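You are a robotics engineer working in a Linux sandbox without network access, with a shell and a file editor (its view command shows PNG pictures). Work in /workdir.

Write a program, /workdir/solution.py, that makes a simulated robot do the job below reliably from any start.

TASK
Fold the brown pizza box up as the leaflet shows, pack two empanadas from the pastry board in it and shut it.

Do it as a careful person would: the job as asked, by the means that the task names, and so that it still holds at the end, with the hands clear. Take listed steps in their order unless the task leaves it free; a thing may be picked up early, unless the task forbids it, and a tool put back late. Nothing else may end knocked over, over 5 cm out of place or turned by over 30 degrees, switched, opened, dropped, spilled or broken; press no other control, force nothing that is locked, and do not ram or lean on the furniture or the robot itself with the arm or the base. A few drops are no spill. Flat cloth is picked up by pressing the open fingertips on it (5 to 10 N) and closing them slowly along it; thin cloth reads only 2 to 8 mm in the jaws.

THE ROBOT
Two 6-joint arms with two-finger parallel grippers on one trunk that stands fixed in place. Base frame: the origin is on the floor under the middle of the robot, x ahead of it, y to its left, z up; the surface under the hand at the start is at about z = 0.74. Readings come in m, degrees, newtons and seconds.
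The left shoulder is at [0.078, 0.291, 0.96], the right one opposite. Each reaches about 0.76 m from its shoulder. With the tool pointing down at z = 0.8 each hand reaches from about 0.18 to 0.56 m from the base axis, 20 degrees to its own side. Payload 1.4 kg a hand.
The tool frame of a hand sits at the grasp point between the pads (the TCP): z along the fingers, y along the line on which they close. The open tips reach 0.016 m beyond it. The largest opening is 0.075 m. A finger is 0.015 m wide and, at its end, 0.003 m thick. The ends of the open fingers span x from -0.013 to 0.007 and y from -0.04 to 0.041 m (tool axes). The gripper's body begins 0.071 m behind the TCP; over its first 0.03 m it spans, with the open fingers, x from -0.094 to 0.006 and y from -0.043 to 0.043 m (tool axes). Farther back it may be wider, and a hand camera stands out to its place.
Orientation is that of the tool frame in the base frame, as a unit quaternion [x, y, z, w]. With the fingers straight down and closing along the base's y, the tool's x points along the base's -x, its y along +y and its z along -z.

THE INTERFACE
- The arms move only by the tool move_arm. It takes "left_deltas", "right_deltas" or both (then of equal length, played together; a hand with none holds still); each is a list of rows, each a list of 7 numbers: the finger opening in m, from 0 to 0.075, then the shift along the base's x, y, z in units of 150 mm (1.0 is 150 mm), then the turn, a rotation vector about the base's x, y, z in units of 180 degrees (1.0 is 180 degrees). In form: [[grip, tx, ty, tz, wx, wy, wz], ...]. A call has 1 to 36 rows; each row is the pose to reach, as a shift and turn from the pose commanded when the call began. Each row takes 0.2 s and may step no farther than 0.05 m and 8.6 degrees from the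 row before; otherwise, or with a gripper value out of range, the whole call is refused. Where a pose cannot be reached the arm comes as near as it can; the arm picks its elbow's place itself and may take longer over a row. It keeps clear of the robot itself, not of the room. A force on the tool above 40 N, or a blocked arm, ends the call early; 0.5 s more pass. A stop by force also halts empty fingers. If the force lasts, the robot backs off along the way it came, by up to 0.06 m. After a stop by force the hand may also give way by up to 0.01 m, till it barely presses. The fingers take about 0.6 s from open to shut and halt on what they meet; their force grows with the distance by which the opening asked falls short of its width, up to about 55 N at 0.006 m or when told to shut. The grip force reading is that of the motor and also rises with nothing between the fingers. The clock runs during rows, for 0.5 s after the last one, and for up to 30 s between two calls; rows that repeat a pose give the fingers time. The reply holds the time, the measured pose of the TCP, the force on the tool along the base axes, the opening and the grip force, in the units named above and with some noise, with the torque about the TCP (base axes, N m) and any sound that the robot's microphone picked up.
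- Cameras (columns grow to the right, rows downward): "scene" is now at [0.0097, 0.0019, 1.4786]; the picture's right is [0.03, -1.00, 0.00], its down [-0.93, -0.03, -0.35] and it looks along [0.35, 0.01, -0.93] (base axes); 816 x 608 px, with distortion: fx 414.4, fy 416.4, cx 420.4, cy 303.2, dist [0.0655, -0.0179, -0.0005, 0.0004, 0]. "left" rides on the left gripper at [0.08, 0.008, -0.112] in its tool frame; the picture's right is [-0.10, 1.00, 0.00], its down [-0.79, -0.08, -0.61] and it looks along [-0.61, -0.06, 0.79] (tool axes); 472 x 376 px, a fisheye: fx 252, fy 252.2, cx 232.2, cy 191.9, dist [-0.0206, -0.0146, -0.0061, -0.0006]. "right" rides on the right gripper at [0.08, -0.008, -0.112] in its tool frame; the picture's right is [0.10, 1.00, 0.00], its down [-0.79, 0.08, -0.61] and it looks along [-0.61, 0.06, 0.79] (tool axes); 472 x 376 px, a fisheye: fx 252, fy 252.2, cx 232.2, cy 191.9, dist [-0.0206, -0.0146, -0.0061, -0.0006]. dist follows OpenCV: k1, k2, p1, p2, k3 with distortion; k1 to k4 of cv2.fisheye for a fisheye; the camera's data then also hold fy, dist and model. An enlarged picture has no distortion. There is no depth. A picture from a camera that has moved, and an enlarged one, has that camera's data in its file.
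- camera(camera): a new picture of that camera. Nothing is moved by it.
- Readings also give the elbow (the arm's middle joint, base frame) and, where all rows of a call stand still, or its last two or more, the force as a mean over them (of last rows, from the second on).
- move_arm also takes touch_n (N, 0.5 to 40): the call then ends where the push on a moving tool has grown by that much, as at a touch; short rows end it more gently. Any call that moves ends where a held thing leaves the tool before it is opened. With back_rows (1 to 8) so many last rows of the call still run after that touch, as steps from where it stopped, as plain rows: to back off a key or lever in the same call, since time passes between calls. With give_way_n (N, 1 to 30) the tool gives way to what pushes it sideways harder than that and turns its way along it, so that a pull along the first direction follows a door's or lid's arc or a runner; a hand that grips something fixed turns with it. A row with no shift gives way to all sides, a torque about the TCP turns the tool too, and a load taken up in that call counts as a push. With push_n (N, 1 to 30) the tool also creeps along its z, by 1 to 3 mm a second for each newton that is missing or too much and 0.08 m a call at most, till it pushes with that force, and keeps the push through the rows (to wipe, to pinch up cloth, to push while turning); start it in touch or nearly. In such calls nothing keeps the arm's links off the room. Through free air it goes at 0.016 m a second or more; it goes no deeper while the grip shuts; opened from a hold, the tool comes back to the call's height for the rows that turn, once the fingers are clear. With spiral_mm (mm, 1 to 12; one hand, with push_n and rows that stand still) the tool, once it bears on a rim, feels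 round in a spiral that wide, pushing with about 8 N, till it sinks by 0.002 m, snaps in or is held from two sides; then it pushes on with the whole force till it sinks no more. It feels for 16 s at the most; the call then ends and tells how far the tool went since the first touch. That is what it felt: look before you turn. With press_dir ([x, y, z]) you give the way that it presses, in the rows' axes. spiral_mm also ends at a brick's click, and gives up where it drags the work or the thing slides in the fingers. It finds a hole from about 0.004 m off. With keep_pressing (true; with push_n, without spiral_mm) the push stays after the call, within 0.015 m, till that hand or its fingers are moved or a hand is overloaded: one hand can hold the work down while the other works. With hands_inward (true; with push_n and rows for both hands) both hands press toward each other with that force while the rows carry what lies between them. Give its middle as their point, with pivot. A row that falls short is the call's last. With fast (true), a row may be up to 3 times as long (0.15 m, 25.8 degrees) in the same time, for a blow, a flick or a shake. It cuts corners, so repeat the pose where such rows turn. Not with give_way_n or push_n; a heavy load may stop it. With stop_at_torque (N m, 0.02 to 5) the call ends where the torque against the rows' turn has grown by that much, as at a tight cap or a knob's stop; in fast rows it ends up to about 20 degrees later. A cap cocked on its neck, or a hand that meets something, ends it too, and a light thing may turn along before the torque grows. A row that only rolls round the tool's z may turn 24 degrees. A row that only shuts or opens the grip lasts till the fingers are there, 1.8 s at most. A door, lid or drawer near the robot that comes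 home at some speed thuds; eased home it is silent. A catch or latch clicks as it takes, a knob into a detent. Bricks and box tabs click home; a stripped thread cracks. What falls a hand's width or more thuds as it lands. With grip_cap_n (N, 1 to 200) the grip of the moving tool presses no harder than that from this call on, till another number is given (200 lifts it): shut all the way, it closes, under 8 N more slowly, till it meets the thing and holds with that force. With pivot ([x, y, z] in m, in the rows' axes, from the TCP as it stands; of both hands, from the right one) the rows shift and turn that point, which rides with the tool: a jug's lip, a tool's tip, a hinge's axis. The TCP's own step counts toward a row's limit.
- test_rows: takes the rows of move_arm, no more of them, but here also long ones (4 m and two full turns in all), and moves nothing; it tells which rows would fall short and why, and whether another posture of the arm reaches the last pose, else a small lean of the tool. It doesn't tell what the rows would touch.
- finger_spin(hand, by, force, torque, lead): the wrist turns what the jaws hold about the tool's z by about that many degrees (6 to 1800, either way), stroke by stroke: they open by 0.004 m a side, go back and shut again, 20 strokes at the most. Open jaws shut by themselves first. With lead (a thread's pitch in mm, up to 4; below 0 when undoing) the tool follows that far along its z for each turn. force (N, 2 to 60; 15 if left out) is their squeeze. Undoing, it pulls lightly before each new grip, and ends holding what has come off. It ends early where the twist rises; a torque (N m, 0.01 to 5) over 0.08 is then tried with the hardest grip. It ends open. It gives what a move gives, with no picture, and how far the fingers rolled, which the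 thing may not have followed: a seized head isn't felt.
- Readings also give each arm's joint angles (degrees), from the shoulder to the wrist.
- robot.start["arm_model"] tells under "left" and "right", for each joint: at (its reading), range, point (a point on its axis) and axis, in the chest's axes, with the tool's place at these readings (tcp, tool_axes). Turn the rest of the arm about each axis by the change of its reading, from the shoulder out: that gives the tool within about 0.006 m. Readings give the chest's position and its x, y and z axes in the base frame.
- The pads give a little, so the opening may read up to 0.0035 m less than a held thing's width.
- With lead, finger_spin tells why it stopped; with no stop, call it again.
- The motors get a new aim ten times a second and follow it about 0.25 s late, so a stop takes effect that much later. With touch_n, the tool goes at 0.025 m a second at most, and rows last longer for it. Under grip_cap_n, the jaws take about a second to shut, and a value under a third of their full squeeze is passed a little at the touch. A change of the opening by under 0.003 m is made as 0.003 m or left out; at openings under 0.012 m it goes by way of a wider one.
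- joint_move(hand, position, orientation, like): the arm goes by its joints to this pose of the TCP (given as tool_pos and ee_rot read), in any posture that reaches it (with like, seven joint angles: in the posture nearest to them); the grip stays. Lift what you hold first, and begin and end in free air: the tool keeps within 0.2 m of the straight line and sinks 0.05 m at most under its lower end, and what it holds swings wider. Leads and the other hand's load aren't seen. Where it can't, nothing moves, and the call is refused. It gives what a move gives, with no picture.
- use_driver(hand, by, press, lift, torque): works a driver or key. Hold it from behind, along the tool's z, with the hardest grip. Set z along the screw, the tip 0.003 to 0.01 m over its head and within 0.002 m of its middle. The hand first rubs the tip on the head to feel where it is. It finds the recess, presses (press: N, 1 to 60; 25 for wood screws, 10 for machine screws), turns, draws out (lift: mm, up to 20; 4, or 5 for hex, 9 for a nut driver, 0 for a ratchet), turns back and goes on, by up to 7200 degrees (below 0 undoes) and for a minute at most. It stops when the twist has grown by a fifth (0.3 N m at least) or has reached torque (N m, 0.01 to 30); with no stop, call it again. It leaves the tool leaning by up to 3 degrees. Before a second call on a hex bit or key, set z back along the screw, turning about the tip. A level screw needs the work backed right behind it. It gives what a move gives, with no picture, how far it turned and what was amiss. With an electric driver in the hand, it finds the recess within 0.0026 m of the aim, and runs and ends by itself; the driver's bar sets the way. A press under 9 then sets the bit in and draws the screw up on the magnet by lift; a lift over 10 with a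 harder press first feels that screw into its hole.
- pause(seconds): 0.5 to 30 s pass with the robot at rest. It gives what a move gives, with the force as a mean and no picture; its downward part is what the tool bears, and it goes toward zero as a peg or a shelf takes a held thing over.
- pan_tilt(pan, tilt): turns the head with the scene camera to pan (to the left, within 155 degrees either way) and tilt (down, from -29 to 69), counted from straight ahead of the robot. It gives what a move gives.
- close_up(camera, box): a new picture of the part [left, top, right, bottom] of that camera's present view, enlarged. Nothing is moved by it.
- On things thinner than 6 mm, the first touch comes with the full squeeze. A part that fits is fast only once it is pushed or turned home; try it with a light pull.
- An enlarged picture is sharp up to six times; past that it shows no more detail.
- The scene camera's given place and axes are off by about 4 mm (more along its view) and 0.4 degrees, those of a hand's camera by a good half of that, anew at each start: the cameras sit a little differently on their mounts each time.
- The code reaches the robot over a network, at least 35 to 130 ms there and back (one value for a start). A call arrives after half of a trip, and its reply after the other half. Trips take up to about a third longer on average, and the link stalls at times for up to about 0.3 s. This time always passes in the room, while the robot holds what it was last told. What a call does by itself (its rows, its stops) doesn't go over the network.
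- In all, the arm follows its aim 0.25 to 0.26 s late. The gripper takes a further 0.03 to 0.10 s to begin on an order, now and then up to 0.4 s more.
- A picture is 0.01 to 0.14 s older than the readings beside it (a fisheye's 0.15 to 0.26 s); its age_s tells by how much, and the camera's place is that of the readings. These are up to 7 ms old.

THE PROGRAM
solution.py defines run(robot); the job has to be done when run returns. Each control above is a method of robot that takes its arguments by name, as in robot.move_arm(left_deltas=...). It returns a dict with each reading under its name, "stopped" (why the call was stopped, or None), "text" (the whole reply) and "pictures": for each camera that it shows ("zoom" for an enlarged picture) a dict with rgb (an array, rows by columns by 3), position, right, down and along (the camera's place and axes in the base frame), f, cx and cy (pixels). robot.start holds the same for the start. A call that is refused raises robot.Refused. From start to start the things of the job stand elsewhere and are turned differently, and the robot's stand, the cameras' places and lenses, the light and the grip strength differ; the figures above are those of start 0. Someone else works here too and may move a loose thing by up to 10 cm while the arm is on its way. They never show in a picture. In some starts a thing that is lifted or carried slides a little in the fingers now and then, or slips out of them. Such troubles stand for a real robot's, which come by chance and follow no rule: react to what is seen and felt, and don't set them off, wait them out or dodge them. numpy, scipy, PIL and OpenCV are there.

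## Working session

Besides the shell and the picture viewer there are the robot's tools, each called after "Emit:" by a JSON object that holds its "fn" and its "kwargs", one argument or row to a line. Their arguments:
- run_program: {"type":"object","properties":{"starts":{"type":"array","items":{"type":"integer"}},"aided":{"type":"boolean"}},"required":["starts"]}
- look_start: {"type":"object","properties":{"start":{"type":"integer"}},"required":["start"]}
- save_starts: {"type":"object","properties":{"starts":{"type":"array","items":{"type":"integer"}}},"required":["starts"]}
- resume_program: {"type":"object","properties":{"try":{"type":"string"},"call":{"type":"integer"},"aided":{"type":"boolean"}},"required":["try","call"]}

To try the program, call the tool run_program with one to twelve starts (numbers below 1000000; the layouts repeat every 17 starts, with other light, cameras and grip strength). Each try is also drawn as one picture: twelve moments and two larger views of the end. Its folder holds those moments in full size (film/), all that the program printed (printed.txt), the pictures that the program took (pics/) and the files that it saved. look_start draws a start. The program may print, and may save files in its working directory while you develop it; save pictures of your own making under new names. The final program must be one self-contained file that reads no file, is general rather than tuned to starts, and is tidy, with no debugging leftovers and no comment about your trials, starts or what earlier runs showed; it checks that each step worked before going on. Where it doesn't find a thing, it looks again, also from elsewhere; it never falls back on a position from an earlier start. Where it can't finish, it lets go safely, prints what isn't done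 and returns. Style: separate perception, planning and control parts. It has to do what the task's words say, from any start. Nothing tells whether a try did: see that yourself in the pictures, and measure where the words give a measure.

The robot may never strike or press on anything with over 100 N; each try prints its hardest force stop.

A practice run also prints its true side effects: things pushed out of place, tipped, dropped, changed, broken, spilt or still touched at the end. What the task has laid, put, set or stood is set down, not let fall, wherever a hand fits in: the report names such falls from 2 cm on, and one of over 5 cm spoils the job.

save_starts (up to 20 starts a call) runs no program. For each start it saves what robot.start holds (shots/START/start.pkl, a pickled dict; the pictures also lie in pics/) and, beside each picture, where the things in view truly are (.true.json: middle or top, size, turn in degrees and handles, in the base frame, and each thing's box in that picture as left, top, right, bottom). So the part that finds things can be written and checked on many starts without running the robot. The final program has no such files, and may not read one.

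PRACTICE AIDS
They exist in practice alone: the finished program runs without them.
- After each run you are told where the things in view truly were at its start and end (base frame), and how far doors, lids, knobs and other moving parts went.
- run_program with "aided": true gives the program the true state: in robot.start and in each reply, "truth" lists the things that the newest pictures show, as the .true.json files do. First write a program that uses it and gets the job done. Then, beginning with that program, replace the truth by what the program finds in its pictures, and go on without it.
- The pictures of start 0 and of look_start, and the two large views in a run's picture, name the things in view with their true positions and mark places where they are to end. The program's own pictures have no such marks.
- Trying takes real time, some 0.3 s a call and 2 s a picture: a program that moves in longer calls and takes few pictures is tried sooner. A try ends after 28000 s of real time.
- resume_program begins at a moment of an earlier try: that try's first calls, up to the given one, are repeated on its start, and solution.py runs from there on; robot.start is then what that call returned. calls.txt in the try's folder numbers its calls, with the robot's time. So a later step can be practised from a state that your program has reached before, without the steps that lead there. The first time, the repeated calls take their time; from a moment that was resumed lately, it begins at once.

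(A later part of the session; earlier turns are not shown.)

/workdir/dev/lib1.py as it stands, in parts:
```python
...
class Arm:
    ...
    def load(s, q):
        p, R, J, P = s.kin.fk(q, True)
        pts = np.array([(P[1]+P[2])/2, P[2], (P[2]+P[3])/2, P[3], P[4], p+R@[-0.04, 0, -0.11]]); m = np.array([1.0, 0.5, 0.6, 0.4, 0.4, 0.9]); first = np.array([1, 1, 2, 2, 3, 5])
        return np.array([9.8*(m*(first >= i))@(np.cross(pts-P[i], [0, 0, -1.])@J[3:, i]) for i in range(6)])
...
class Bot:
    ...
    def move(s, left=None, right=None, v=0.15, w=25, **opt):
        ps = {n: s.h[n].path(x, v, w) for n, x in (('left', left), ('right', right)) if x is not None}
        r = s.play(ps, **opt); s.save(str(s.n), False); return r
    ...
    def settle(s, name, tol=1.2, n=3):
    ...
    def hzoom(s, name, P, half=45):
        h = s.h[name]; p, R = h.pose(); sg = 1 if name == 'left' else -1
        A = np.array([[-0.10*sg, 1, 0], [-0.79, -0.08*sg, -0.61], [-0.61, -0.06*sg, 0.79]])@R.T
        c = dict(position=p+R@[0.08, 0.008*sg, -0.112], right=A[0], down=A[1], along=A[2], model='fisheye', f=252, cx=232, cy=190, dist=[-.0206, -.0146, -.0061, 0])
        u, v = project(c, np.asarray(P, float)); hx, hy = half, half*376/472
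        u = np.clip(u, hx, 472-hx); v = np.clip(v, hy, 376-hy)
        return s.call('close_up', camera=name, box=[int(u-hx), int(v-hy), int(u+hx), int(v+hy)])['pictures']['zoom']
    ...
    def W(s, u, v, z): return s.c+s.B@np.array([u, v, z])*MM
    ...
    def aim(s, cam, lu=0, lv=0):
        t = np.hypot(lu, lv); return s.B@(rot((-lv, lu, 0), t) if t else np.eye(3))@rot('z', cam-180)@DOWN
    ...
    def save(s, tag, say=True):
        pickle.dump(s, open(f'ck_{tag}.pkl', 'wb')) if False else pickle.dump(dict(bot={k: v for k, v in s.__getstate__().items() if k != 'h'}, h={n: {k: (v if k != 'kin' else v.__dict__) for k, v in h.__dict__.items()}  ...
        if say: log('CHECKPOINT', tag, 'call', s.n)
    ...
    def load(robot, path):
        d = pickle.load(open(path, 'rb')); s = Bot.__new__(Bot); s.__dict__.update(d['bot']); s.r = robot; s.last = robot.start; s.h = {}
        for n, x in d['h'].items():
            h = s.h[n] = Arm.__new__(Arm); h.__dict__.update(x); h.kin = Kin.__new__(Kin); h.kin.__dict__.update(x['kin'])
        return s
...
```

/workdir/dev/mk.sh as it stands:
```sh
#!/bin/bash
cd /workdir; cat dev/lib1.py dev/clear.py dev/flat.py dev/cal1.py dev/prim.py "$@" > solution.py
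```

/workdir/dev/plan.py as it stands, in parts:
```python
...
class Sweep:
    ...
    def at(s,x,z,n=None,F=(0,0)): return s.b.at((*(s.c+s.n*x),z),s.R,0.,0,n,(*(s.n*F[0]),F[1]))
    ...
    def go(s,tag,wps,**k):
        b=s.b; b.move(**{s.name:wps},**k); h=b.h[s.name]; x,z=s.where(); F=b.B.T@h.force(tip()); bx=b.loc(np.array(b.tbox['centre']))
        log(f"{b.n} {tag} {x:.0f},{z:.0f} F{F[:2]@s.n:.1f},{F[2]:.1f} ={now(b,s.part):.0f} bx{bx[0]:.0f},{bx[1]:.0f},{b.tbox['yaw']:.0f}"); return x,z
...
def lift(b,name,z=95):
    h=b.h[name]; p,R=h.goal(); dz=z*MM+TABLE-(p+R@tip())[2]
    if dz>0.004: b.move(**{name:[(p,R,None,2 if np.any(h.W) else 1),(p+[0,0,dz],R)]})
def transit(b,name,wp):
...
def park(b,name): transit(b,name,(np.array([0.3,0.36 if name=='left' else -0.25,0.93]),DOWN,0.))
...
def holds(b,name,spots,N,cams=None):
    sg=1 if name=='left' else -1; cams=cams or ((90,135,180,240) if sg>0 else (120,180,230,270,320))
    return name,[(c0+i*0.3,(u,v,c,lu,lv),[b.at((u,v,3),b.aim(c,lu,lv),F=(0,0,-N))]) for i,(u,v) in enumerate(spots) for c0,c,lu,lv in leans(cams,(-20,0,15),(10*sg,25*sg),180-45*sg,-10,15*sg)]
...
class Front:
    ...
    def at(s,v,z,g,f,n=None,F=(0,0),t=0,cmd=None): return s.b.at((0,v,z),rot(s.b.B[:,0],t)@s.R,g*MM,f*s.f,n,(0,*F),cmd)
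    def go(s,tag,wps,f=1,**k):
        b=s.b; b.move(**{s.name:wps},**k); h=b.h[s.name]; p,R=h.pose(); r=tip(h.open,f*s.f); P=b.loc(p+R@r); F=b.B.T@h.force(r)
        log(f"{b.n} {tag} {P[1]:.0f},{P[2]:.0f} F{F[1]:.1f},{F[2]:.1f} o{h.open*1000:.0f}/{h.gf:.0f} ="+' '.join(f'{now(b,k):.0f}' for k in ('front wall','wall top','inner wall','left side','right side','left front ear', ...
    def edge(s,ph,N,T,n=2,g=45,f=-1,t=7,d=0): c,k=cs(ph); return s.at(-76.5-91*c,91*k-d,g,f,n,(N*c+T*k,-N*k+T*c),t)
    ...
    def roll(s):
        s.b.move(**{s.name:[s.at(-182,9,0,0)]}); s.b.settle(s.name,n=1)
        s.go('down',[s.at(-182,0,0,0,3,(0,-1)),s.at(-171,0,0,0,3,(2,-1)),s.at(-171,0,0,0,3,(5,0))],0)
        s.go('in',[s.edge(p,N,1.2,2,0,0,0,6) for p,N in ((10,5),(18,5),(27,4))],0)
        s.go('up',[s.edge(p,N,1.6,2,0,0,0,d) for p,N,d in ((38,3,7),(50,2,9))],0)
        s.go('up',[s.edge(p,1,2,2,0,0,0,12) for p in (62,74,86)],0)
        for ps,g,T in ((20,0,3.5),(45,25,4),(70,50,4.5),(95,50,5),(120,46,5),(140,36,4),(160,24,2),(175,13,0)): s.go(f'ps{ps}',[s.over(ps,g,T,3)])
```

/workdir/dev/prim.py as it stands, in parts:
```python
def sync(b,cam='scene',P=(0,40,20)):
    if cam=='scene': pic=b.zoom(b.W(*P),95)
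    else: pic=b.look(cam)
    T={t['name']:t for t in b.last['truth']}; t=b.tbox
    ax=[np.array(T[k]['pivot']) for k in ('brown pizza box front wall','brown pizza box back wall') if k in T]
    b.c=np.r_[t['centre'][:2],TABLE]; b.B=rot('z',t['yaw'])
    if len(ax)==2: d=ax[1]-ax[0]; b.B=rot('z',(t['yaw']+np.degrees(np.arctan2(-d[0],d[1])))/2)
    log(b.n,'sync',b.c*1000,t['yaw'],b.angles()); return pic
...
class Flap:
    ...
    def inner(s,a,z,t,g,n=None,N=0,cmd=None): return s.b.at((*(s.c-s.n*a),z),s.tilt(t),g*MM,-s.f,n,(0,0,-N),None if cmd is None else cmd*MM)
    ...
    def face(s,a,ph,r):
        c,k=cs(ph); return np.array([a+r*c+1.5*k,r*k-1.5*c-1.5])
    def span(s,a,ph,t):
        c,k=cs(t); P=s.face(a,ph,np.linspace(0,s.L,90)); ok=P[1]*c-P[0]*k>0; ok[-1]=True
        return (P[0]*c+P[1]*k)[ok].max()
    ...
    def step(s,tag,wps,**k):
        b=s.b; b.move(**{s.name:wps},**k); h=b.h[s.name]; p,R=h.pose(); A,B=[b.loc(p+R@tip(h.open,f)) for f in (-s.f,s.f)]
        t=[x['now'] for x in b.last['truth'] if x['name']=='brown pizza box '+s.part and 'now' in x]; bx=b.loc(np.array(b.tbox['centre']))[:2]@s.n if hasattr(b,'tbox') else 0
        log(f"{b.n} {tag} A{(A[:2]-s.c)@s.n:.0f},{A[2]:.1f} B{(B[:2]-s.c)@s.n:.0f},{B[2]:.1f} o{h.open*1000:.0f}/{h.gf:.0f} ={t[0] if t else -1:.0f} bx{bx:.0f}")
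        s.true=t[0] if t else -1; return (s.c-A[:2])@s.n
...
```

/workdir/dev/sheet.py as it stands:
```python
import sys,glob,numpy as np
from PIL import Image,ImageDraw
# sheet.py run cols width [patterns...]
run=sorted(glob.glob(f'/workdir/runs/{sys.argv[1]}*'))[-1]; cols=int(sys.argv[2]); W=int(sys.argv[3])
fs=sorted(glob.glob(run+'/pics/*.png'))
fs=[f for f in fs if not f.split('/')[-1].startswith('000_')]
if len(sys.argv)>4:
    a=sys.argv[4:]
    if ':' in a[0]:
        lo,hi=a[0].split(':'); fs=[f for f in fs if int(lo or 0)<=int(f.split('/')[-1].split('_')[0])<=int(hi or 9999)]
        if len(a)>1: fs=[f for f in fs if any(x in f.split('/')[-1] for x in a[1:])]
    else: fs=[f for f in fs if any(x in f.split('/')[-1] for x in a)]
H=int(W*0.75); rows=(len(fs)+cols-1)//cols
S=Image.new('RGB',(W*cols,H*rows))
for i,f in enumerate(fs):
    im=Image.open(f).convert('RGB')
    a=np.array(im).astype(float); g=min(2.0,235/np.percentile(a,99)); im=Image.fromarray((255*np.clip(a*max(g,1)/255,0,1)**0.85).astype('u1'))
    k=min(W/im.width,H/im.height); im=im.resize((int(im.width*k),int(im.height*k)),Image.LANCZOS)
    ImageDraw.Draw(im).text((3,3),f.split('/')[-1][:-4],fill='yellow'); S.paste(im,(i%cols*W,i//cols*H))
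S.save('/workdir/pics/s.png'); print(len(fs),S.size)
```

Emit:
{"fn": "resume_program", "kwargs": {
  "try": "runs/040_start16",
  "call": 197,
  "aided": true
}}

```text
start 16: the program ran to its end; ended at 468 s after 20 calls; force stops 0; side effects: empanada box is still touched; empanada box inner is still touched; picture: runs/053_start16/film.png
truly, at the start (base frame, m): brown pizza box middle [0.387, 0.152, 0.741], turned -6.0 degrees; empanada middle [0.333, -0.188, 0.769], turned 117.0 degrees; brown pizza box inside top [0.387, 0.153, 0.743], turned -6.0 degrees; empanada middle [0.41, -0.136, 0.769], turned 129.0 degrees; pastry board middle [0.372, -0.162, 0.747], turned 124.0 degrees; brown pizza box left side middle [0.285, 0.163, 0.741], turned to 0.0 degrees (shut 90.0, open 0.0); brown pizza box left front ear middle [0.274, 0.063, 0.741], turned to -0.0 degrees (shut 90.0, open 0.0); brown pizza box front wall middle [0.377, 0.054, 0.741], turned to -0.0 degrees (shut 90.0, open 0.0); brown pizza box wall top middle [0.374, 0.029, 0.741], turned to -0.0 degrees (shut 90.0, open 0.0); brown pizza box inner wall middle [0.372, 0.005, 0.741], turned to 0.0 degrees (shut 90.0, open 0.0); brown pizza box left back ear middle [0.295, 0.26, 0.741], turned to 0.0 degrees (shut 90.0, open 0.0); brown pizza box back wall middle [0.398, 0.249, 0.741], turned to -0.0 degrees (shut 90.0, open 0.0); brown pizza box right side middle [0.49, 0.141, 0.741], turned to 0.0 degrees (shut 90.0, open 0.0); brown pizza box right front ear middle [0.479, 0.041, 0.741], turned to -0.0 degrees (shut 90.0, open 0.0); brown pizza box right back ear middle [0.5, 0.238, 0.741], turned to 0.0 degrees (shut 90.0, open 0.0); brown pizza box left lid wing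 middle [0.315, 0.354, 0.741], turned to 0.0 degrees (shut 90.0, open 0.0)
truly, at the end (base frame, m): brown pizza box middle [0.39, 0.151, 0.741], turned -7.0 degrees; empanada middle [0.333, -0.188, 0.769], turned 117.0 degrees; brown pizza box inside top [0.39, 0.153, 0.743], turned -7.0 degrees; empanada middle [0.41, -0.136, 0.769], turned 129.0 degrees; brown pizza box inner wall middle [0.383, 0.092, 0.766], turned to 56.0 degrees (shut 90.0, open 0.0); brown pizza box front wall middle [0.381, 0.074, 0.763], turned to 88.1 degrees (shut 90.0, open 0.0); brown pizza box wall top middle [0.381, 0.077, 0.784], turned to 93.9 degrees (shut 90.0, open 0.0); brown pizza box back wall middle [0.401, 0.249, 0.741], turned to 0.0 degrees (shut 90.0, open 0.0); brown pizza box left front ear middle [0.327, 0.085, 0.763], turned to 89.5 degrees (shut 90.0, open 0.0); brown pizza box right front ear middle [0.436, 0.072, 0.763], turned to 89.5 degrees (shut 90.0, open 0.0); brown pizza box left back ear middle [0.342, 0.232, 0.763], turned to 87.5 degrees (shut 90.0, open 0.0); brown pizza box right back ear middle [0.455, 0.219, 0.763], turned to 87.3 degrees (shut 90.0, open 0.0); brown pizza box left side middle [0.309, 0.161, 0.763], turned to 89.8 degrees (shut 90.0, open 0.0); brown pizza box right side middle [0.471, 0.142, 0.763], turned to 89.6 degrees (shut 90.0, open 0.0); brown pizza box lid middle [0.412, 0.341, 0.742], turned to -0.0 degrees (shut 90.0, open 0.0); brown pizza box left lid wing middle [0.32, 0.355, 0.747], turned to 18.0 degrees (shut 90.0, open 0.0)
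truly, parts that move: brown pizza box left side turns from 90 (shut) to 0 (open) degrees: 0 at the start, 0 to 90.2 on the way, 89.8 at the end; brown pizza box left front ear turns from 90 (shut) to 0 (open) degrees: -0 at the start, -0 to 98.9 on the way, 89.5 at the end; brown pizza box front wall turns from 90 (shut) to 0 (open) degrees: -0 at the start, -0 to 91.4 on the way, 88.1 at the end; brown pizza box wall top turns from 90 (shut) to 0 (open) degrees: -0 at the start, -0 to 98.1 on the way, 93.9 at the end; brown pizza box inner wall turns from 90 (shut) to 0 (open) degrees: 0 at the start, 0 to 65.5 on the way, 56 at the end; brown pizza box left back ear turns from 90 (shut) to 0 (open) degrees: 0 at the start, 0 to 87.5 on the way, 87.5 at the end; brown pizza box back wall turns from 90 (shut) to 0 (open) degrees: -0 at the start, -0 to -0 on the way, 0 at the end; brown pizza box right side turns from 90 (shut) to 0 (open) degrees: 0 at the start, 0 to 90.1 on the way, 89.6 at the end
```

```bash
cd /workdir; cat runs/053_start16/log.txt
```

```text
198 ps70 -50,52 F1.1,-1.5 o22/0 =91 55 27 82 84 98 101
199 ps88 -51,48 F1.0,-3.9 o22/0 =91 59 31 83 84 99 101
200 iron8 -52,49 F0.4,-9.0 o12/0 =89 64 28 84 84 96 96
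201 iron14 -52,47 F0.1,-14.2 o12/0 =90 68 25 85 85 97 97
202 iron20 -52,44 F-0.3,-19.3 o12/0 =89 74 24 86 86 96 96
203 iron26 -55,36 F-1.0,-23.2 o12/0 =88 98 29 90 90 90 90
CHECKPOINT ironed call 203
205 ease -59,50 F0.5,-3.4 o12/0 =78 80 18 88 86 89 88
206 wide -50,49 F-0.1,-2.8 o50/0 =80 81 20 88 86 89 88
207 ps105 -50,35 F-1.2,-3.3 o50/0 =82 87 30 90 90 89 89
208 ps122 -52,31 F-1.7,-4.5 o47/0 =83 82 42 90 90 89 89
209 ps140 -60,15 F-2.7,-1.9 o36/0 =88 98 52 90 90 90 90
210 ps160 -60,14 F-2.8,-2.1 o26/2 =88 98 59 90 90 90 90
CHECKPOINT rolled call 210
212 shut -60,12 F0.4,-7.1 o21/16 =89 94 64 90 90 90 90
213 drag -61,9 F0.8,-18.2 o21/16 =89 94 65 90 90 90 90
CHECKPOINT pinched call 214
215 open -60,12 F-0.1,-1.0 o21/9 =88 94 66 90 90 90 90
216 open -52,11 F-0.2,-0.6 o34/1 =88 94 56 90 90 90 90
CHECKPOINT open call 217
```

```bash
cd /workdir
cat > dev/e44.py <<'E'
def run(robot):
    b=Bot.load(robot,'/workdir/runs/053_start16/ck_210.pkl'); s=Front(b,b.aim(180,-12,0))
    for cap in (20,30,45):
        s.go(f'shut{cap}',[s.at(-73,14,14,0,3,(0,1),cmd=-1),s.at(-73,14,10,0,5,(0,1),cmd=-1)],grip_cap_n=cap)
        if b.h['right'].open<0.0105: break
    b.hzoom('right',b.W(0,-70,10),110); b.save('pinched')
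    s.go('open',[s.at(-73,14,20,0,4)]); s.go('open',[s.at(-73,14,34,0,4)]);  b.hzoom('right',b.W(0,-70,10),110); b.save('open')
E
bash dev/mk.sh dev/plan.py dev/p2.py dev/e44.py; python3 dev/dry.py 16
```

```text
dry ok 7 calls 9 s
```

Emit:
{"fn": "resume_program", "kwargs": {
  "try": "runs/053_start16",
  "call": 210,
  "aided": true
}}

```text
start 16: the program ran to its end; ended at 469 s after 7 calls; force stops 0; side effects: empanada box is still touched; picture: runs/054_start16/film.png
truly, at the start (base frame, m): brown pizza box middle [0.387, 0.152, 0.741], turned -6.0 degrees; empanada middle [0.333, -0.188, 0.769], turned 117.0 degrees; brown pizza box inside top [0.387, 0.153, 0.743], turned -6.0 degrees; empanada middle [0.41, -0.136, 0.769], turned 129.0 degrees; pastry board middle [0.372, -0.162, 0.747], turned 124.0 degrees; brown pizza box left side middle [0.285, 0.163, 0.741], turned to 0.0 degrees (shut 90.0, open 0.0); brown pizza box left front ear middle [0.274, 0.063, 0.741], turned to -0.0 degrees (shut 90.0, open 0.0); brown pizza box front wall middle [0.377, 0.054, 0.741], turned to -0.0 degrees (shut 90.0, open 0.0); brown pizza box wall top middle [0.374, 0.029, 0.741], turned to -0.0 degrees (shut 90.0, open 0.0); brown pizza box inner wall middle [0.372, 0.005, 0.741], turned to 0.0 degrees (shut 90.0, open 0.0); brown pizza box left back ear middle [0.295, 0.26, 0.741], turned to 0.0 degrees (shut 90.0, open 0.0); brown pizza box back wall middle [0.398, 0.249, 0.741], turned to -0.0 degrees (shut 90.0, open 0.0); brown pizza box right side middle [0.49, 0.141, 0.741], turned to 0.0 degrees (shut 90.0, open 0.0); brown pizza box right front ear middle [0.479, 0.041, 0.741], turned to -0.0 degrees (shut 90.0, open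 0.0); brown pizza box right back ear middle [0.5, 0.238, 0.741], turned to 0.0 degrees (shut 90.0, open 0.0); brown pizza box left lid wing middle [0.315, 0.354, 0.741], turned to 0.0 degrees (shut 90.0, open 0.0)
truly, at the end (base frame, m): brown pizza box middle [0.39, 0.151, 0.741], turned -6.0 degrees; empanada middle [0.333, -0.188, 0.769], turned 117.0 degrees; brown pizza box inside top [0.391, 0.153, 0.743], turned -6.0 degrees; empanada middle [0.41, -0.136, 0.769], turned 129.0 degrees; brown pizza box inner wall middle [0.383, 0.082, 0.766], turned to 108.1 degrees (shut 90.0, open 0.0); brown pizza box front wall middle [0.382, 0.075, 0.763], turned to 89.7 degrees (shut 90.0, open 0.0); brown pizza box wall top middle [0.382, 0.078, 0.786], turned to 69.8 degrees (shut 90.0, open 0.0); brown pizza box back wall middle [0.401, 0.249, 0.741], turned to 0.0 degrees (shut 90.0, open 0.0); brown pizza box right front ear middle [0.437, 0.072, 0.764], turned to 89.6 degrees (shut 90.0, open 0.0); brown pizza box left front ear middle [0.328, 0.084, 0.763], turned to 89.6 degrees (shut 90.0, open 0.0); brown pizza box left back ear middle [0.342, 0.231, 0.763], turned to 87.5 degrees (shut 90.0, open 0.0); brown pizza box right back ear middle [0.456, 0.219, 0.764], turned to 87.3 degrees (shut 90.0, open 0.0); brown pizza box left side middle [0.309, 0.16, 0.763], turned to 89.6 degrees (shut 90.0, open 0.0); brown pizza box right side middle [0.472, 0.142, 0.763], turned to 88.1 degrees (shut 90.0, open 0.0); brown pizza box lid middle [0.411, 0.341, 0.742], turned to -0.0 degrees (shut 90.0, open 0.0); brown pizza box left lid wing middle [0.32, 0.354, 0.747], turned to 18.0 degrees (shut 90.0, open 0.0)
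truly, parts that move: brown pizza box left side turns from 90 (shut) to 0 (open) degrees: 0 at the start, 0 to 90.2 on the way, 89.6 at the end; brown pizza box left front ear turns from 90 (shut) to 0 (open) degrees: -0 at the start, -0 to 98.9 on the way, 89.6 at the end; brown pizza box front wall turns from 90 (shut) to 0 (open) degrees: -0 at the start, -0 to 91.4 on the way, 89.7 at the end; brown pizza box wall top turns from 90 (shut) to 0 (open) degrees: -0 at the start, -0 to 98.1 on the way, 69.8 at the end; brown pizza box inner wall turns from 90 (shut) to 0 (open) degrees: 0 at the start, 0 to 109.6 on the way, 108.1 at the end; brown pizza box left back ear turns from 90 (shut) to 0 (open) degrees: 0 at the start, 0 to 87.5 on the way, 87.5 at the end; brown pizza box back wall turns from 90 (shut) to 0 (open) degrees: -0 at the start, -0 to -0 on the way, 0 at the end; brown pizza box right side turns from 90 (shut) to 0 (open) degrees: 0 at the start, 0 to 90.1 on the way, 88.1 at the end
```

```bash
cd /workdir; cat runs/054_start16/log.txt;  python3 dev/sheet.py 054 2 700 zoom
```

```text
211 shut20 -61,16 F-0.6,0.6 o20/16 =89 90 70 90 89 90 90
212 shut30 -65,16 F-0.5,0.4 o15/25 =90 74 94 90 88 90 90
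213 shut45 -71,16 F-0.2,0.2 o8/41 =90 70 110 90 88 90 90
CHECKPOINT pinched call 214
215 open -63,16 F-0.5,-0.5 o20/0 =90 70 108 90 88 90 90
216 open -55,17 F-0.6,-0.5 o34/0 =90 70 108 90 88 90 90
CHECKPOINT open call 217
2 (1400, 525)
```

View /workdir/pics/s.png

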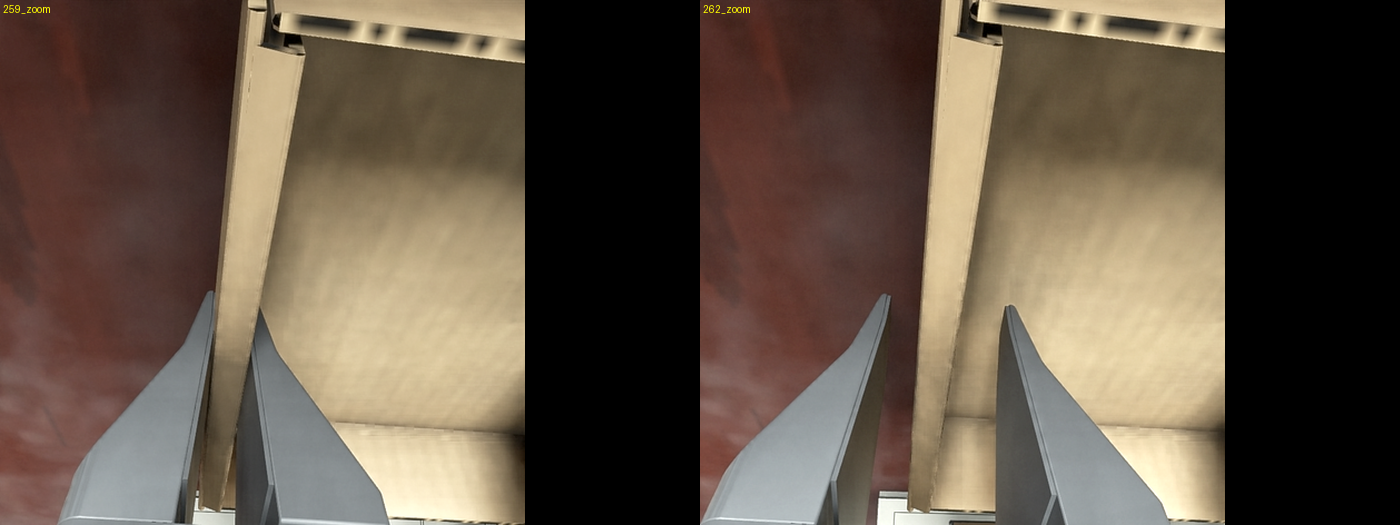

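```bash
cd /workdir
sed -i "s/' '.join(f'{now(b,k):.0f}' for k in ('front wall','wall top','inner wall','left side','right side','left front ear','right front ear'))/' '.join(f'{now(b,k):.1f}' for k in ('front wall','wall top','inner wall'))+' '+' '.join(f'{now(b,k):.0f}' for k in ('left side','right side','left front ear','right front ear'))/" dev/plan.py
cat > dev/e44.py <<'E'
def run(robot):
    b=Bot.load(robot,'/workdir/runs/054_start16/ck_open.pkl'); s=Front(b,b.aim(180,-12,0))
    s.go('up',[s.at(-73,27,24,0,4)])
    s.go('shut',[s.at(-73,27,10,0,8,cmd=-1)],grip_cap_n=12)
    for N in (12,20,26,32): s.go(f'drag{N}',[s.at(-73,14,10,0,4,(0,-N),cmd=-1)])
    s.go('open',[s.at(-73,10,30,0,5)],grip_cap_n=200); b.save('open')
    s.go('up',[s.at(-73,62,30,0,5),s.at(-71,60,0,0,5)]); b.settle('right',n=1)
    for N in (4,10,16,22): s.go(f'top{N}',[s.at(-71,47,0,0,4,(0,-N))],0)
    s.go('off',[s.at(-71,70,0,0,5)],0); b.hzoom('right',b.W(0,-70,10),110)
E
bash dev/mk.sh dev/plan.py dev/p2.py dev/e44.py; python3 dev/dry.py 16
```

```text
dry ok 14 calls 21 s
```

Emit:
{"fn": "resume_program", "kwargs": {
  "try": "runs/054_start16",
  "call": 217,
  "aided": true
}}

```text
start 16: the program ran to its end; ended at 494 s after 15 calls; force stops 0; side effects: empanada box is still touched; picture: runs/055_start16/film.png
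truly, at the start (base frame, m): brown pizza box middle [0.387, 0.152, 0.741], turned -6.0 degrees; empanada middle [0.333, -0.188, 0.769], turned 117.0 degrees; brown pizza box inside top [0.387, 0.153, 0.743], turned -6.0 degrees; empanada middle [0.41, -0.136, 0.769], turned 129.0 degrees; pastry board middle [0.372, -0.162, 0.747], turned 124.0 degrees; brown pizza box left side middle [0.285, 0.163, 0.741], turned to 0.0 degrees (shut 90.0, open 0.0); brown pizza box left front ear middle [0.274, 0.063, 0.741], turned to -0.0 degrees (shut 90.0, open 0.0); brown pizza box front wall middle [0.377, 0.054, 0.741], turned to -0.0 degrees (shut 90.0, open 0.0); brown pizza box wall top middle [0.374, 0.029, 0.741], turned to -0.0 degrees (shut 90.0, open 0.0); brown pizza box inner wall middle [0.372, 0.005, 0.741], turned to 0.0 degrees (shut 90.0, open 0.0); brown pizza box left back ear middle [0.295, 0.26, 0.741], turned to 0.0 degrees (shut 90.0, open 0.0); brown pizza box back wall middle [0.398, 0.249, 0.741], turned to -0.0 degrees (shut 90.0, open 0.0); brown pizza box right side middle [0.49, 0.141, 0.741], turned to 0.0 degrees (shut 90.0, open 0.0); brown pizza box right front ear middle [0.479, 0.041, 0.741], turned to -0.0 degrees (shut 90.0, open 0.0); brown pizza box right back ear middle [0.5, 0.238, 0.741], turned to 0.0 degrees (shut 90.0, open 0.0); brown pizza box left lid wing middle [0.315, 0.354, 0.741], turned to 0.0 degrees (shut 90.0, open 0.0)
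truly, at the end (base frame, m): brown pizza box middle [0.39, 0.151, 0.741], turned -6.0 degrees; empanada middle [0.333, -0.188, 0.769], turned 117.0 degrees; brown pizza box inside top [0.391, 0.152, 0.743], turned -6.0 degrees; empanada middle [0.41, -0.136, 0.769], turned 129.0 degrees; brown pizza box wall top middle [0.382, 0.078, 0.785], turned to 87.8 degrees (shut 90.0, open 0.0); brown pizza box back wall middle [0.401, 0.248, 0.741], turned to 0.1 degrees (shut 90.0, open 0.0); brown pizza box left back ear middle [0.342, 0.231, 0.763], turned to 87.5 degrees (shut 90.0, open 0.0); brown pizza box right back ear middle [0.456, 0.218, 0.763], turned to 87.3 degrees (shut 90.0, open 0.0); brown pizza box inner wall middle [0.383, 0.081, 0.764], turned to 91.3 degrees (shut 90.0, open 0.0); brown pizza box front wall middle [0.382, 0.074, 0.763], turned to 89.3 degrees (shut 90.0, open 0.0); brown pizza box left front ear middle [0.328, 0.084, 0.763], turned to 89.5 degrees (shut 90.0, open 0.0); brown pizza box left side middle [0.309, 0.16, 0.763], turned to 89.5 degrees (shut 90.0, open 0.0); brown pizza box right side middle [0.472, 0.142, 0.763], turned to 89.0 degrees (shut 90.0, open 0.0); brown pizza box lid middle [0.412, 0.341, 0.742], turned to -0.1 degrees (shut 90.0, open 0.0); brown pizza box left lid wing middle [0.32, 0.354, 0.747], turned to 18.0 degrees (shut 90.0, open 0.0); brown pizza box right lid wing middle [0.505, 0.333, 0.743], turned to 5.1 degrees (shut 90.0, open 0.0)
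truly, parts that move: brown pizza box left side turns from 90 (shut) to 0 (open) degrees: 0 at the start, 0 to 90 on the way, 89.5 at the end; brown pizza box left front ear turns from 90 (shut) to 0 (open) degrees: -0 at the start, -0 to 89.9 on the way, 89.5 at the end; brown pizza box front wall turns from 90 (shut) to 0 (open) degrees: -0 at the start, -0 to 90.4 on the way, 89.3 at the end; brown pizza box wall top turns from 90 (shut) to 0 (open) degrees: -0 at the start, -0 to 97.5 on the way, 87.8 at the end; brown pizza box inner wall turns from 90 (shut) to 0 (open) degrees: 0 at the start, 0 to 111.1 on the way, 91.3 at the end; brown pizza box left back ear turns from 90 (shut) to 0 (open) degrees: 0 at the start, 0 to 87.5 on the way, 87.5 at the end; brown pizza box back wall turns from 90 (shut) to 0 (open) degrees: -0 at the start, -0 to 0.1 on the way, 0.1 at the end; brown pizza box right side turns from 90 (shut) to 0 (open) degrees: 0 at the start, 0 to 90 on the way, 89 at the end
```

```bash
cd /workdir; cat runs/055_start16/log.txt
```

```text
218 up -65,25 F-0.2,0.3 o23/0 =89.7 69.8 108.1 90 88 90 -1
219 shut -70,28 F-0.3,-0.4 o9/22 =90.0 68.9 111.1 90 88 90 -1
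220 drag12 -72,22 F1.1,-15.3 o9/23 =90.0 69.7 110.3 90 88 90 -1
TEXT heard: click, click
221 drag20 -73,18 F0.8,-22.0 o9/25 =89.7 80.2 100.3 90 89 90 -1
222 drag26 -75,12 F0.5,-26.3 o9/24 =89.7 80.2 100.3 90 89 90 -1
223 drag32 -75,11 F0.4,-31.8 o9/24 =89.7 80.2 100.2 90 89 90 -1
224 open -64,3 F-0.1,1.4 o30/0 =89.4 80.0 98.9 90 89 90 -1
CHECKPOINT open call 224
225 up -75,52 F-0.3,2.2 o0/41 =89.4 80.0 98.9 90 89 90 -1
227 top4 -73,47 F0.2,-4.0 o0/41 =89.5 80.0 98.9 90 89 90 -1
228 top10 -73,44 F-0.1,-9.2 o0/41 =89.5 81.3 98.1 90 89 90 -1
229 top16 -72,41 F-0.4,-14.1 o0/41 =89.2 87.6 92.4 90 89 90 -1
230 top22 -63,1 F-4.3,-6.4 o0/41 =89.3 87.8 91.3 90 89 90 -1
231 off -65,75 F-0.5,-1.0 o0/41 =89.3 87.8 91.3 90 89 90 -1
```

```bash
cd /workdir
ls pics | head -50; ls runs/00*/pics | head -40
```

```text
leaf.png
leaf2.png
rect.png
s.png
sheet0.png
sheet1.png
sheet2.png
sheet3.png
sheet4.png
sheetall.png
runs/002_start2/pics:
000_left.json
000_left.png
000_right.json
000_right.png
000_scene.json
000_scene.png
001_zoom.json
001_zoom.png
002_zoom.json
002_zoom.png
003_zoom.json
003_zoom.png
004_zoom.json
004_zoom.png
005_zoom.json
005_zoom.png
006_zoom.json
006_zoom.png
007_zoom.json
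007_zoom.png
008_zoom.json
008_zoom.png
009_zoom.json
009_zoom.png
010_zoom.json
010_zoom.png

runs/003_start16/pics:
000_left.json
000_left.png
000_right.json
000_right.png
000_scene.json
000_scene.png
003_scene.json
003_scene.png
005_zoom.json
005_zoom.png
```

View /workdir/pics/leaf2.png

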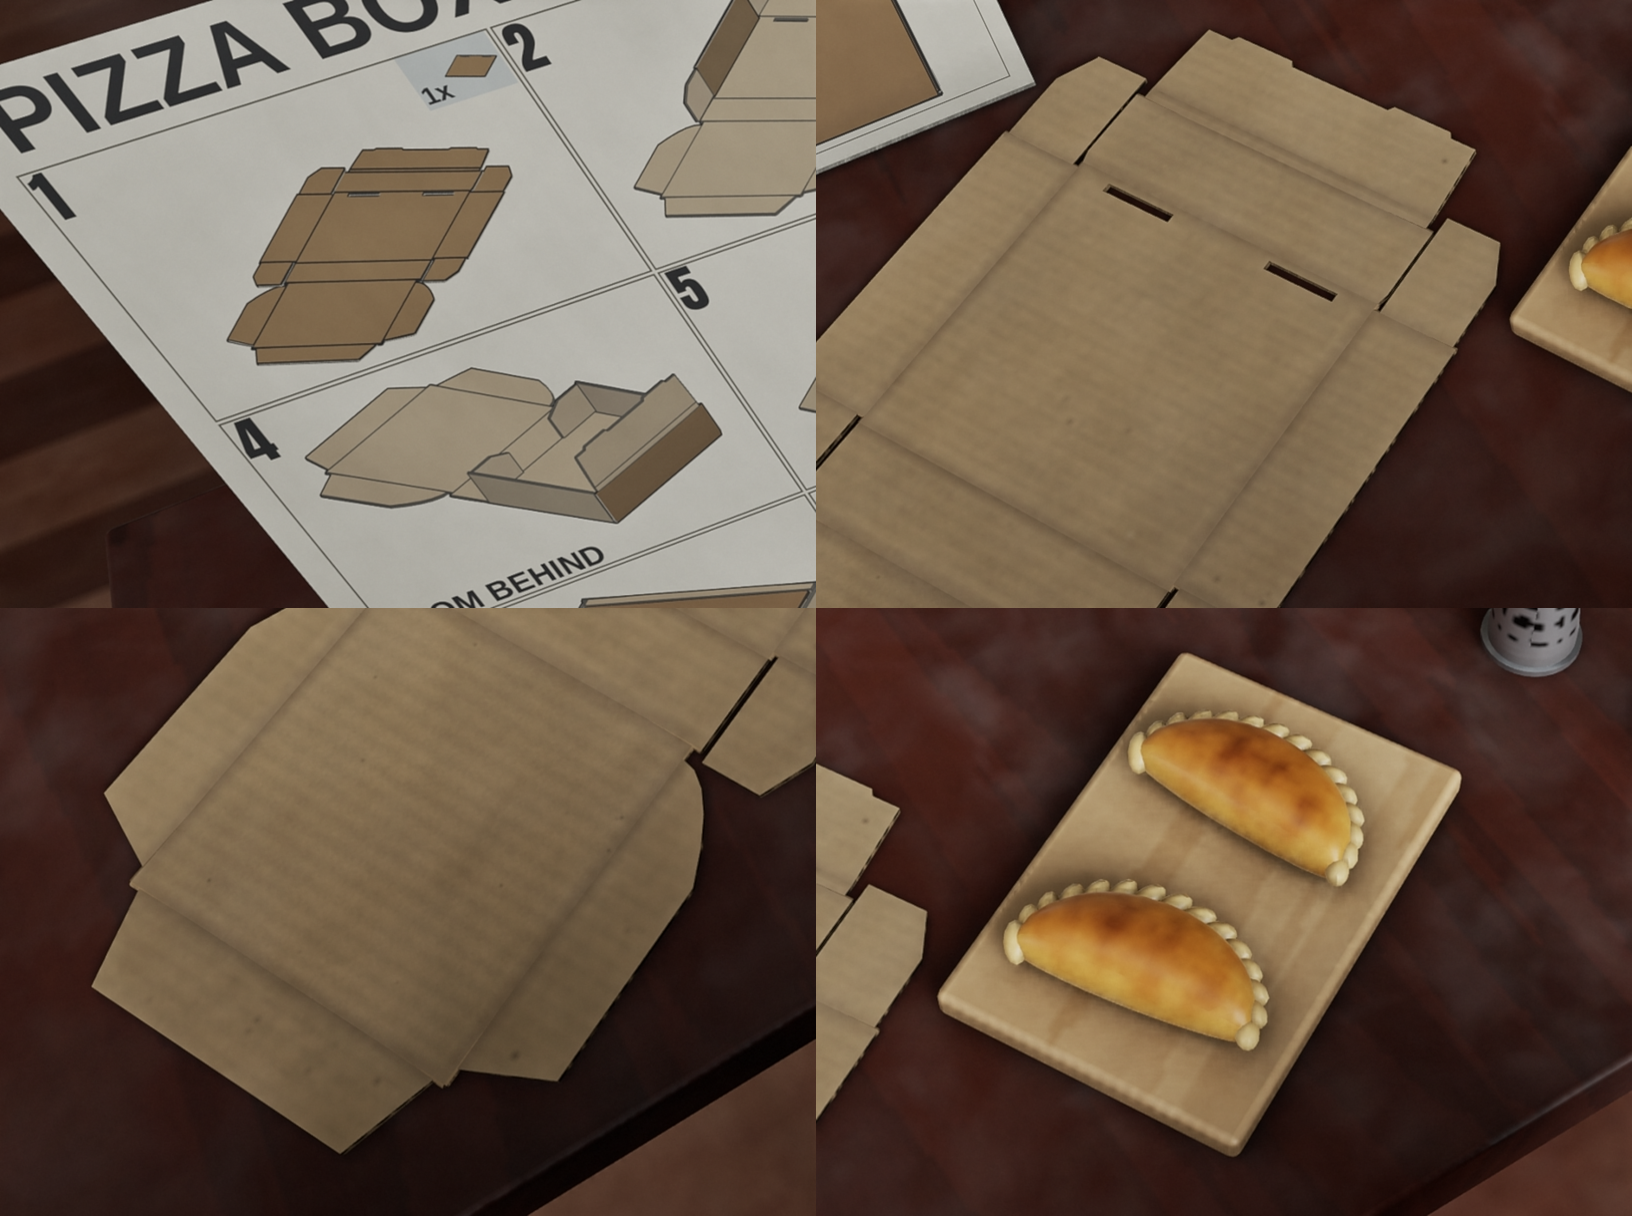

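View /workdir/runs/055_start16/film.png

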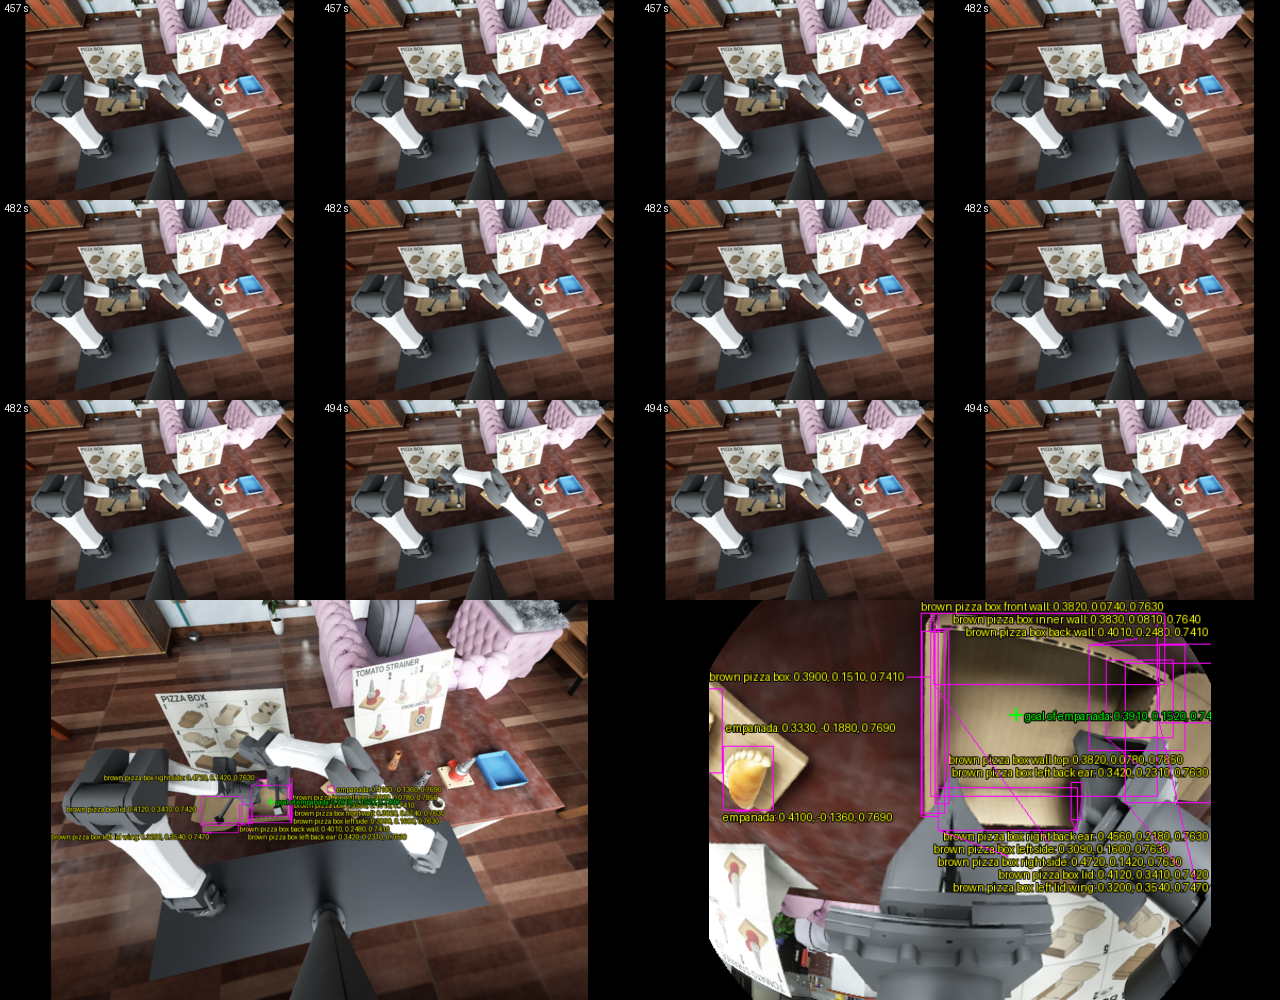

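```bash
cd /workdir; cat > dev/p3.py <<'E'
def curl(s,res=12,last=160,N=20,r=21):
    b,L=s.b,s.L; a=68-L; t0=-3
    transit(b,s.name,s.inner(a,70,0,75)); b.move(**{s.name:[s.inner(a,10,t0,75)]}); b.settle(s.name)
    s.step('down',[s.inner(a,3,t0,75,2),s.inner(a,3,t0,75,3,N)])
    ar=s.step('shut',[s.inner(a,3,t0,75,1,N,50),s.inner(a,3,-1.8,68,7,N,50)],grip_cap_n=7)
    E=s.face(a,res,L); d=E[1]+2
    for phs in ((res+12,40),(52,65)):
        w=[]
        for ph in phs: t=min(21,s.roll(a,ph,d*.8)); g=s.span(a,ph,t); w.append(s.inner(a,3,t,g,2,N,g-8))
        s.step(f' {ph:.0f} t{t:.0f} g{g:.0f}',w,grip_cap_n=9)
    for phs in ((85,105),(120,135),(148,last)):
        w=[]
        for ph in phs:
            P=s.face(a,ph,r); t=min(22,np.degrees(np.arctan2(P[1],P[0]))); g=s.span(a,ph,t); w.append(s.inner(a,3,t,g,3,N))
        s.step(f' {ph:.0f} t{t:.0f} g{g:.0f}',w,grip_cap_n=14)
    b.hzoom(s.name,b.W(*s.c,10),90)
    w=[s.inner(a,3,20,s.span(a,ph,20),2,N) for ph in (135,110,85,60)]
    s.step('back',w); s.step('off',[s.inner(a,3,10,60,2,N*.5),s.inner(a,12,5,60,2),s.inner(a,75,0,60)],grip_cap_n=200)
Flap.curl=curl
E
cat > dev/e45.py <<'E'
def run(robot):
    b=Bot.load(robot,'/workdir/runs/055_start16/ck_231.pkl'); b.n=232; lift(b,'right'); park(b,'right'); lift(b,'left'); sync(b,'left'); b.save('latched')
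    for c,n,L,cam,nm,res,last in (((-77.3,200),(-1,0),34.7,90,'left lid wing',18,160),((0,262.5),(0,1),33.8,180,'lid flap',18,172)):
        f=Flap(b,'left',c,n,L,b.aim(cam,0,0)); f.part=nm; f.curl(res,last)
    b.save('wings')
E
bash dev/mk.sh dev/plan.py dev/p2.py dev/p3.py dev/e45.py; python3 dev/dry.py 16
```

```text
dry ok 29 calls 52 s
```

Emit:
{"fn": "resume_program", "kwargs": {
  "try": "runs/055_start16",
  "call": 232,
  "aided": true
}}

```text
start 16: the program ran to its end; ended at 564 s after 34 calls; force stops 0; side effects: none; picture: runs/056_start16/film.png
truly, at the start (base frame, m): brown pizza box middle [0.387, 0.152, 0.741], turned -6.0 degrees; empanada middle [0.333, -0.188, 0.769], turned 117.0 degrees; brown pizza box inside top [0.387, 0.153, 0.743], turned -6.0 degrees; empanada middle [0.41, -0.136, 0.769], turned 129.0 degrees; pastry board middle [0.372, -0.162, 0.747], turned 124.0 degrees; brown pizza box left side middle [0.285, 0.163, 0.741], turned to 0.0 degrees (shut 90.0, open 0.0); brown pizza box left front ear middle [0.274, 0.063, 0.741], turned to -0.0 degrees (shut 90.0, open 0.0); brown pizza box front wall middle [0.377, 0.054, 0.741], turned to -0.0 degrees (shut 90.0, open 0.0); brown pizza box wall top middle [0.374, 0.029, 0.741], turned to -0.0 degrees (shut 90.0, open 0.0); brown pizza box inner wall middle [0.372, 0.005, 0.741], turned to 0.0 degrees (shut 90.0, open 0.0); brown pizza box left back ear middle [0.295, 0.26, 0.741], turned to 0.0 degrees (shut 90.0, open 0.0); brown pizza box back wall middle [0.398, 0.249, 0.741], turned to -0.0 degrees (shut 90.0, open 0.0); brown pizza box right side middle [0.49, 0.141, 0.741], turned to 0.0 degrees (shut 90.0, open 0.0); brown pizza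 box right front ear middle [0.479, 0.041, 0.741], turned to -0.0 degrees (shut 90.0, open 0.0); brown pizza box right back ear middle [0.5, 0.238, 0.741], turned to 0.0 degrees (shut 90.0, open 0.0); brown pizza box left lid wing middle [0.315, 0.354, 0.741], turned to 0.0 degrees (shut 90.0, open 0.0)
truly, at the end (base frame, m): brown pizza box middle [0.394, 0.13, 0.742], turned -8.0 degrees; empanada middle [0.333, -0.188, 0.769], turned 117.0 degrees; brown pizza box inside top [0.394, 0.132, 0.743], turned -8.0 degrees; empanada middle [0.41, -0.136, 0.769], turned 129.0 degrees; brown pizza box lid flap middle [0.432, 0.406, 0.749], turned to 26.7 degrees (shut 90.0, open 0.0); brown pizza box lid middle [0.42, 0.32, 0.741], turned to 0.0 degrees (shut 90.0, open 0.0); brown pizza box left lid wing middle [0.33, 0.335, 0.749], turned to 26.3 degrees (shut 90.0, open 0.0); brown pizza box right lid wing middle [0.513, 0.31, 0.743], turned to 5.1 degrees (shut 90.0, open 0.0); brown pizza box back wall middle [0.408, 0.228, 0.742], turned to -0.0 degrees (shut 90.0, open 0.0); pastry board middle [0.372, -0.162, 0.747], turned 124.0 degrees; brown pizza box left back ear middle [0.348, 0.212, 0.763], turned to 87.0 degrees (shut 90.0, open 0.0); brown pizza box right back ear middle [0.461, 0.196, 0.763], turned to 86.8 degrees (shut 90.0, open 0.0); rusty sieve middle [0.47, -0.38, 0.786], turned -90.0 degrees; new sieve middle [0.36, -0.46, 0.786], turned -90.0 degrees; leaflet middle [0.651, 0.243, 0.873], turned -94.0 degrees; brown pizza box left side middle [0.313, 0.142, 0.763], turned to 89.5 degrees (shut 90.0, open 0.0)
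truly, parts that move: brown pizza box left side turns from 90 (shut) to 0 (open) degrees: 0 at the start, 0 to 89.6 on the way, 89.5 at the end; brown pizza box left front ear turns from 90 (shut) to 0 (open) degrees: -0 at the start, -0 to 89.6 on the way, 89.5 at the end; brown pizza box front wall turns from 90 (shut) to 0 (open) degrees: -0 at the start, -0 to 90 on the way, 89.3 at the end; brown pizza box wall top turns from 90 (shut) to 0 (open) degrees: -0 at the start, -0 to 87.8 on the way, 87.8 at the end; brown pizza box inner wall turns from 90 (shut) to 0 (open) degrees: 0 at the start, 0 to 111.1 on the way, 91.3 at the end; brown pizza box left back ear turns from 90 (shut) to 0 (open) degrees: 0 at the start, 0 to 87.5 on the way, 87 at the end; brown pizza box back wall turns from 90 (shut) to 0 (open) degrees: -0 at the start, -0.1 to 0.1 on the way, -0 at the end; brown pizza box right side turns from 90 (shut) to 0 (open) degrees: 0 at the start, 0 to 89 on the way, 89 at the end
```

```bash
cd /workdir; cat runs/056_start16/log.txt; python3 dev/sheet.py 056 2 600 zoom
```

```text
236 sync [390. 151. 740.] -6.0 FW=89.3 IW=91.3 LBE=87.5 LFE=89.5 LLW=18.0 LS=89.5 RBE=87.3 RLW=5.1 RS=89.0 WT=87.8 |[0 0 1]-6,0
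CHECKPOINT latched call 236
242 down A-25,-0.1 B50,-1.4 o74/0 =18 bx0
243 shut A-23,0.8 B36,0.9 o59/11 =21 bx1
244  40 t11 g63 A-25,1.6 B30,13.6 o56/8 =42 bx1
245  65 t21 g57 A-24,1.7 B22,21.0 o50/7 =60 bx1
246  105 t22 g36 A-15,1.8 B19,18.3 o37/5 =52 bx-2
247  135 t22 g26 A-10,1.8 B17,16.4 o31/16 =47 bx-4
248  160 t22 g17 A-10,1.7 B17,16.6 o31/16 =48 bx-4
250 back A-8,2.8 B44,27.0 o57/0 =27 bx-4
251 off A-35,76.6 B25,76.6 o60/0 =26 bx-5
257 down A-33,1.7 B41,-0.4 o74/0 =18 bx-5
258 shut A-29,2.2 B35,0.9 o64/10 =20 bx-2
259  40 t11 g64 A-28,2.5 B28,13.2 o57/4 =44 bx-3
260  65 t21 g57 A-26,2.5 B20,19.9 o49/0 =58 bx-4
261  105 t22 g37 A-21,2.1 B15,18.7 o39/6 =54 bx-11
262  135 t22 g27 A-16,2.3 B12,15.8 o31/16 =46 bx-17
263  172 t12 g14 A-17,2.0 B13,11.7 o31/15 =38 bx-17
265 back A-20,2.2 B33,24.9 o58/0 =28 bx-19
266 off A-35,74.7 B26,74.8 o61/0 =27 bx-20
CHECKPOINT wings call 266
3 (1200, 900)
```

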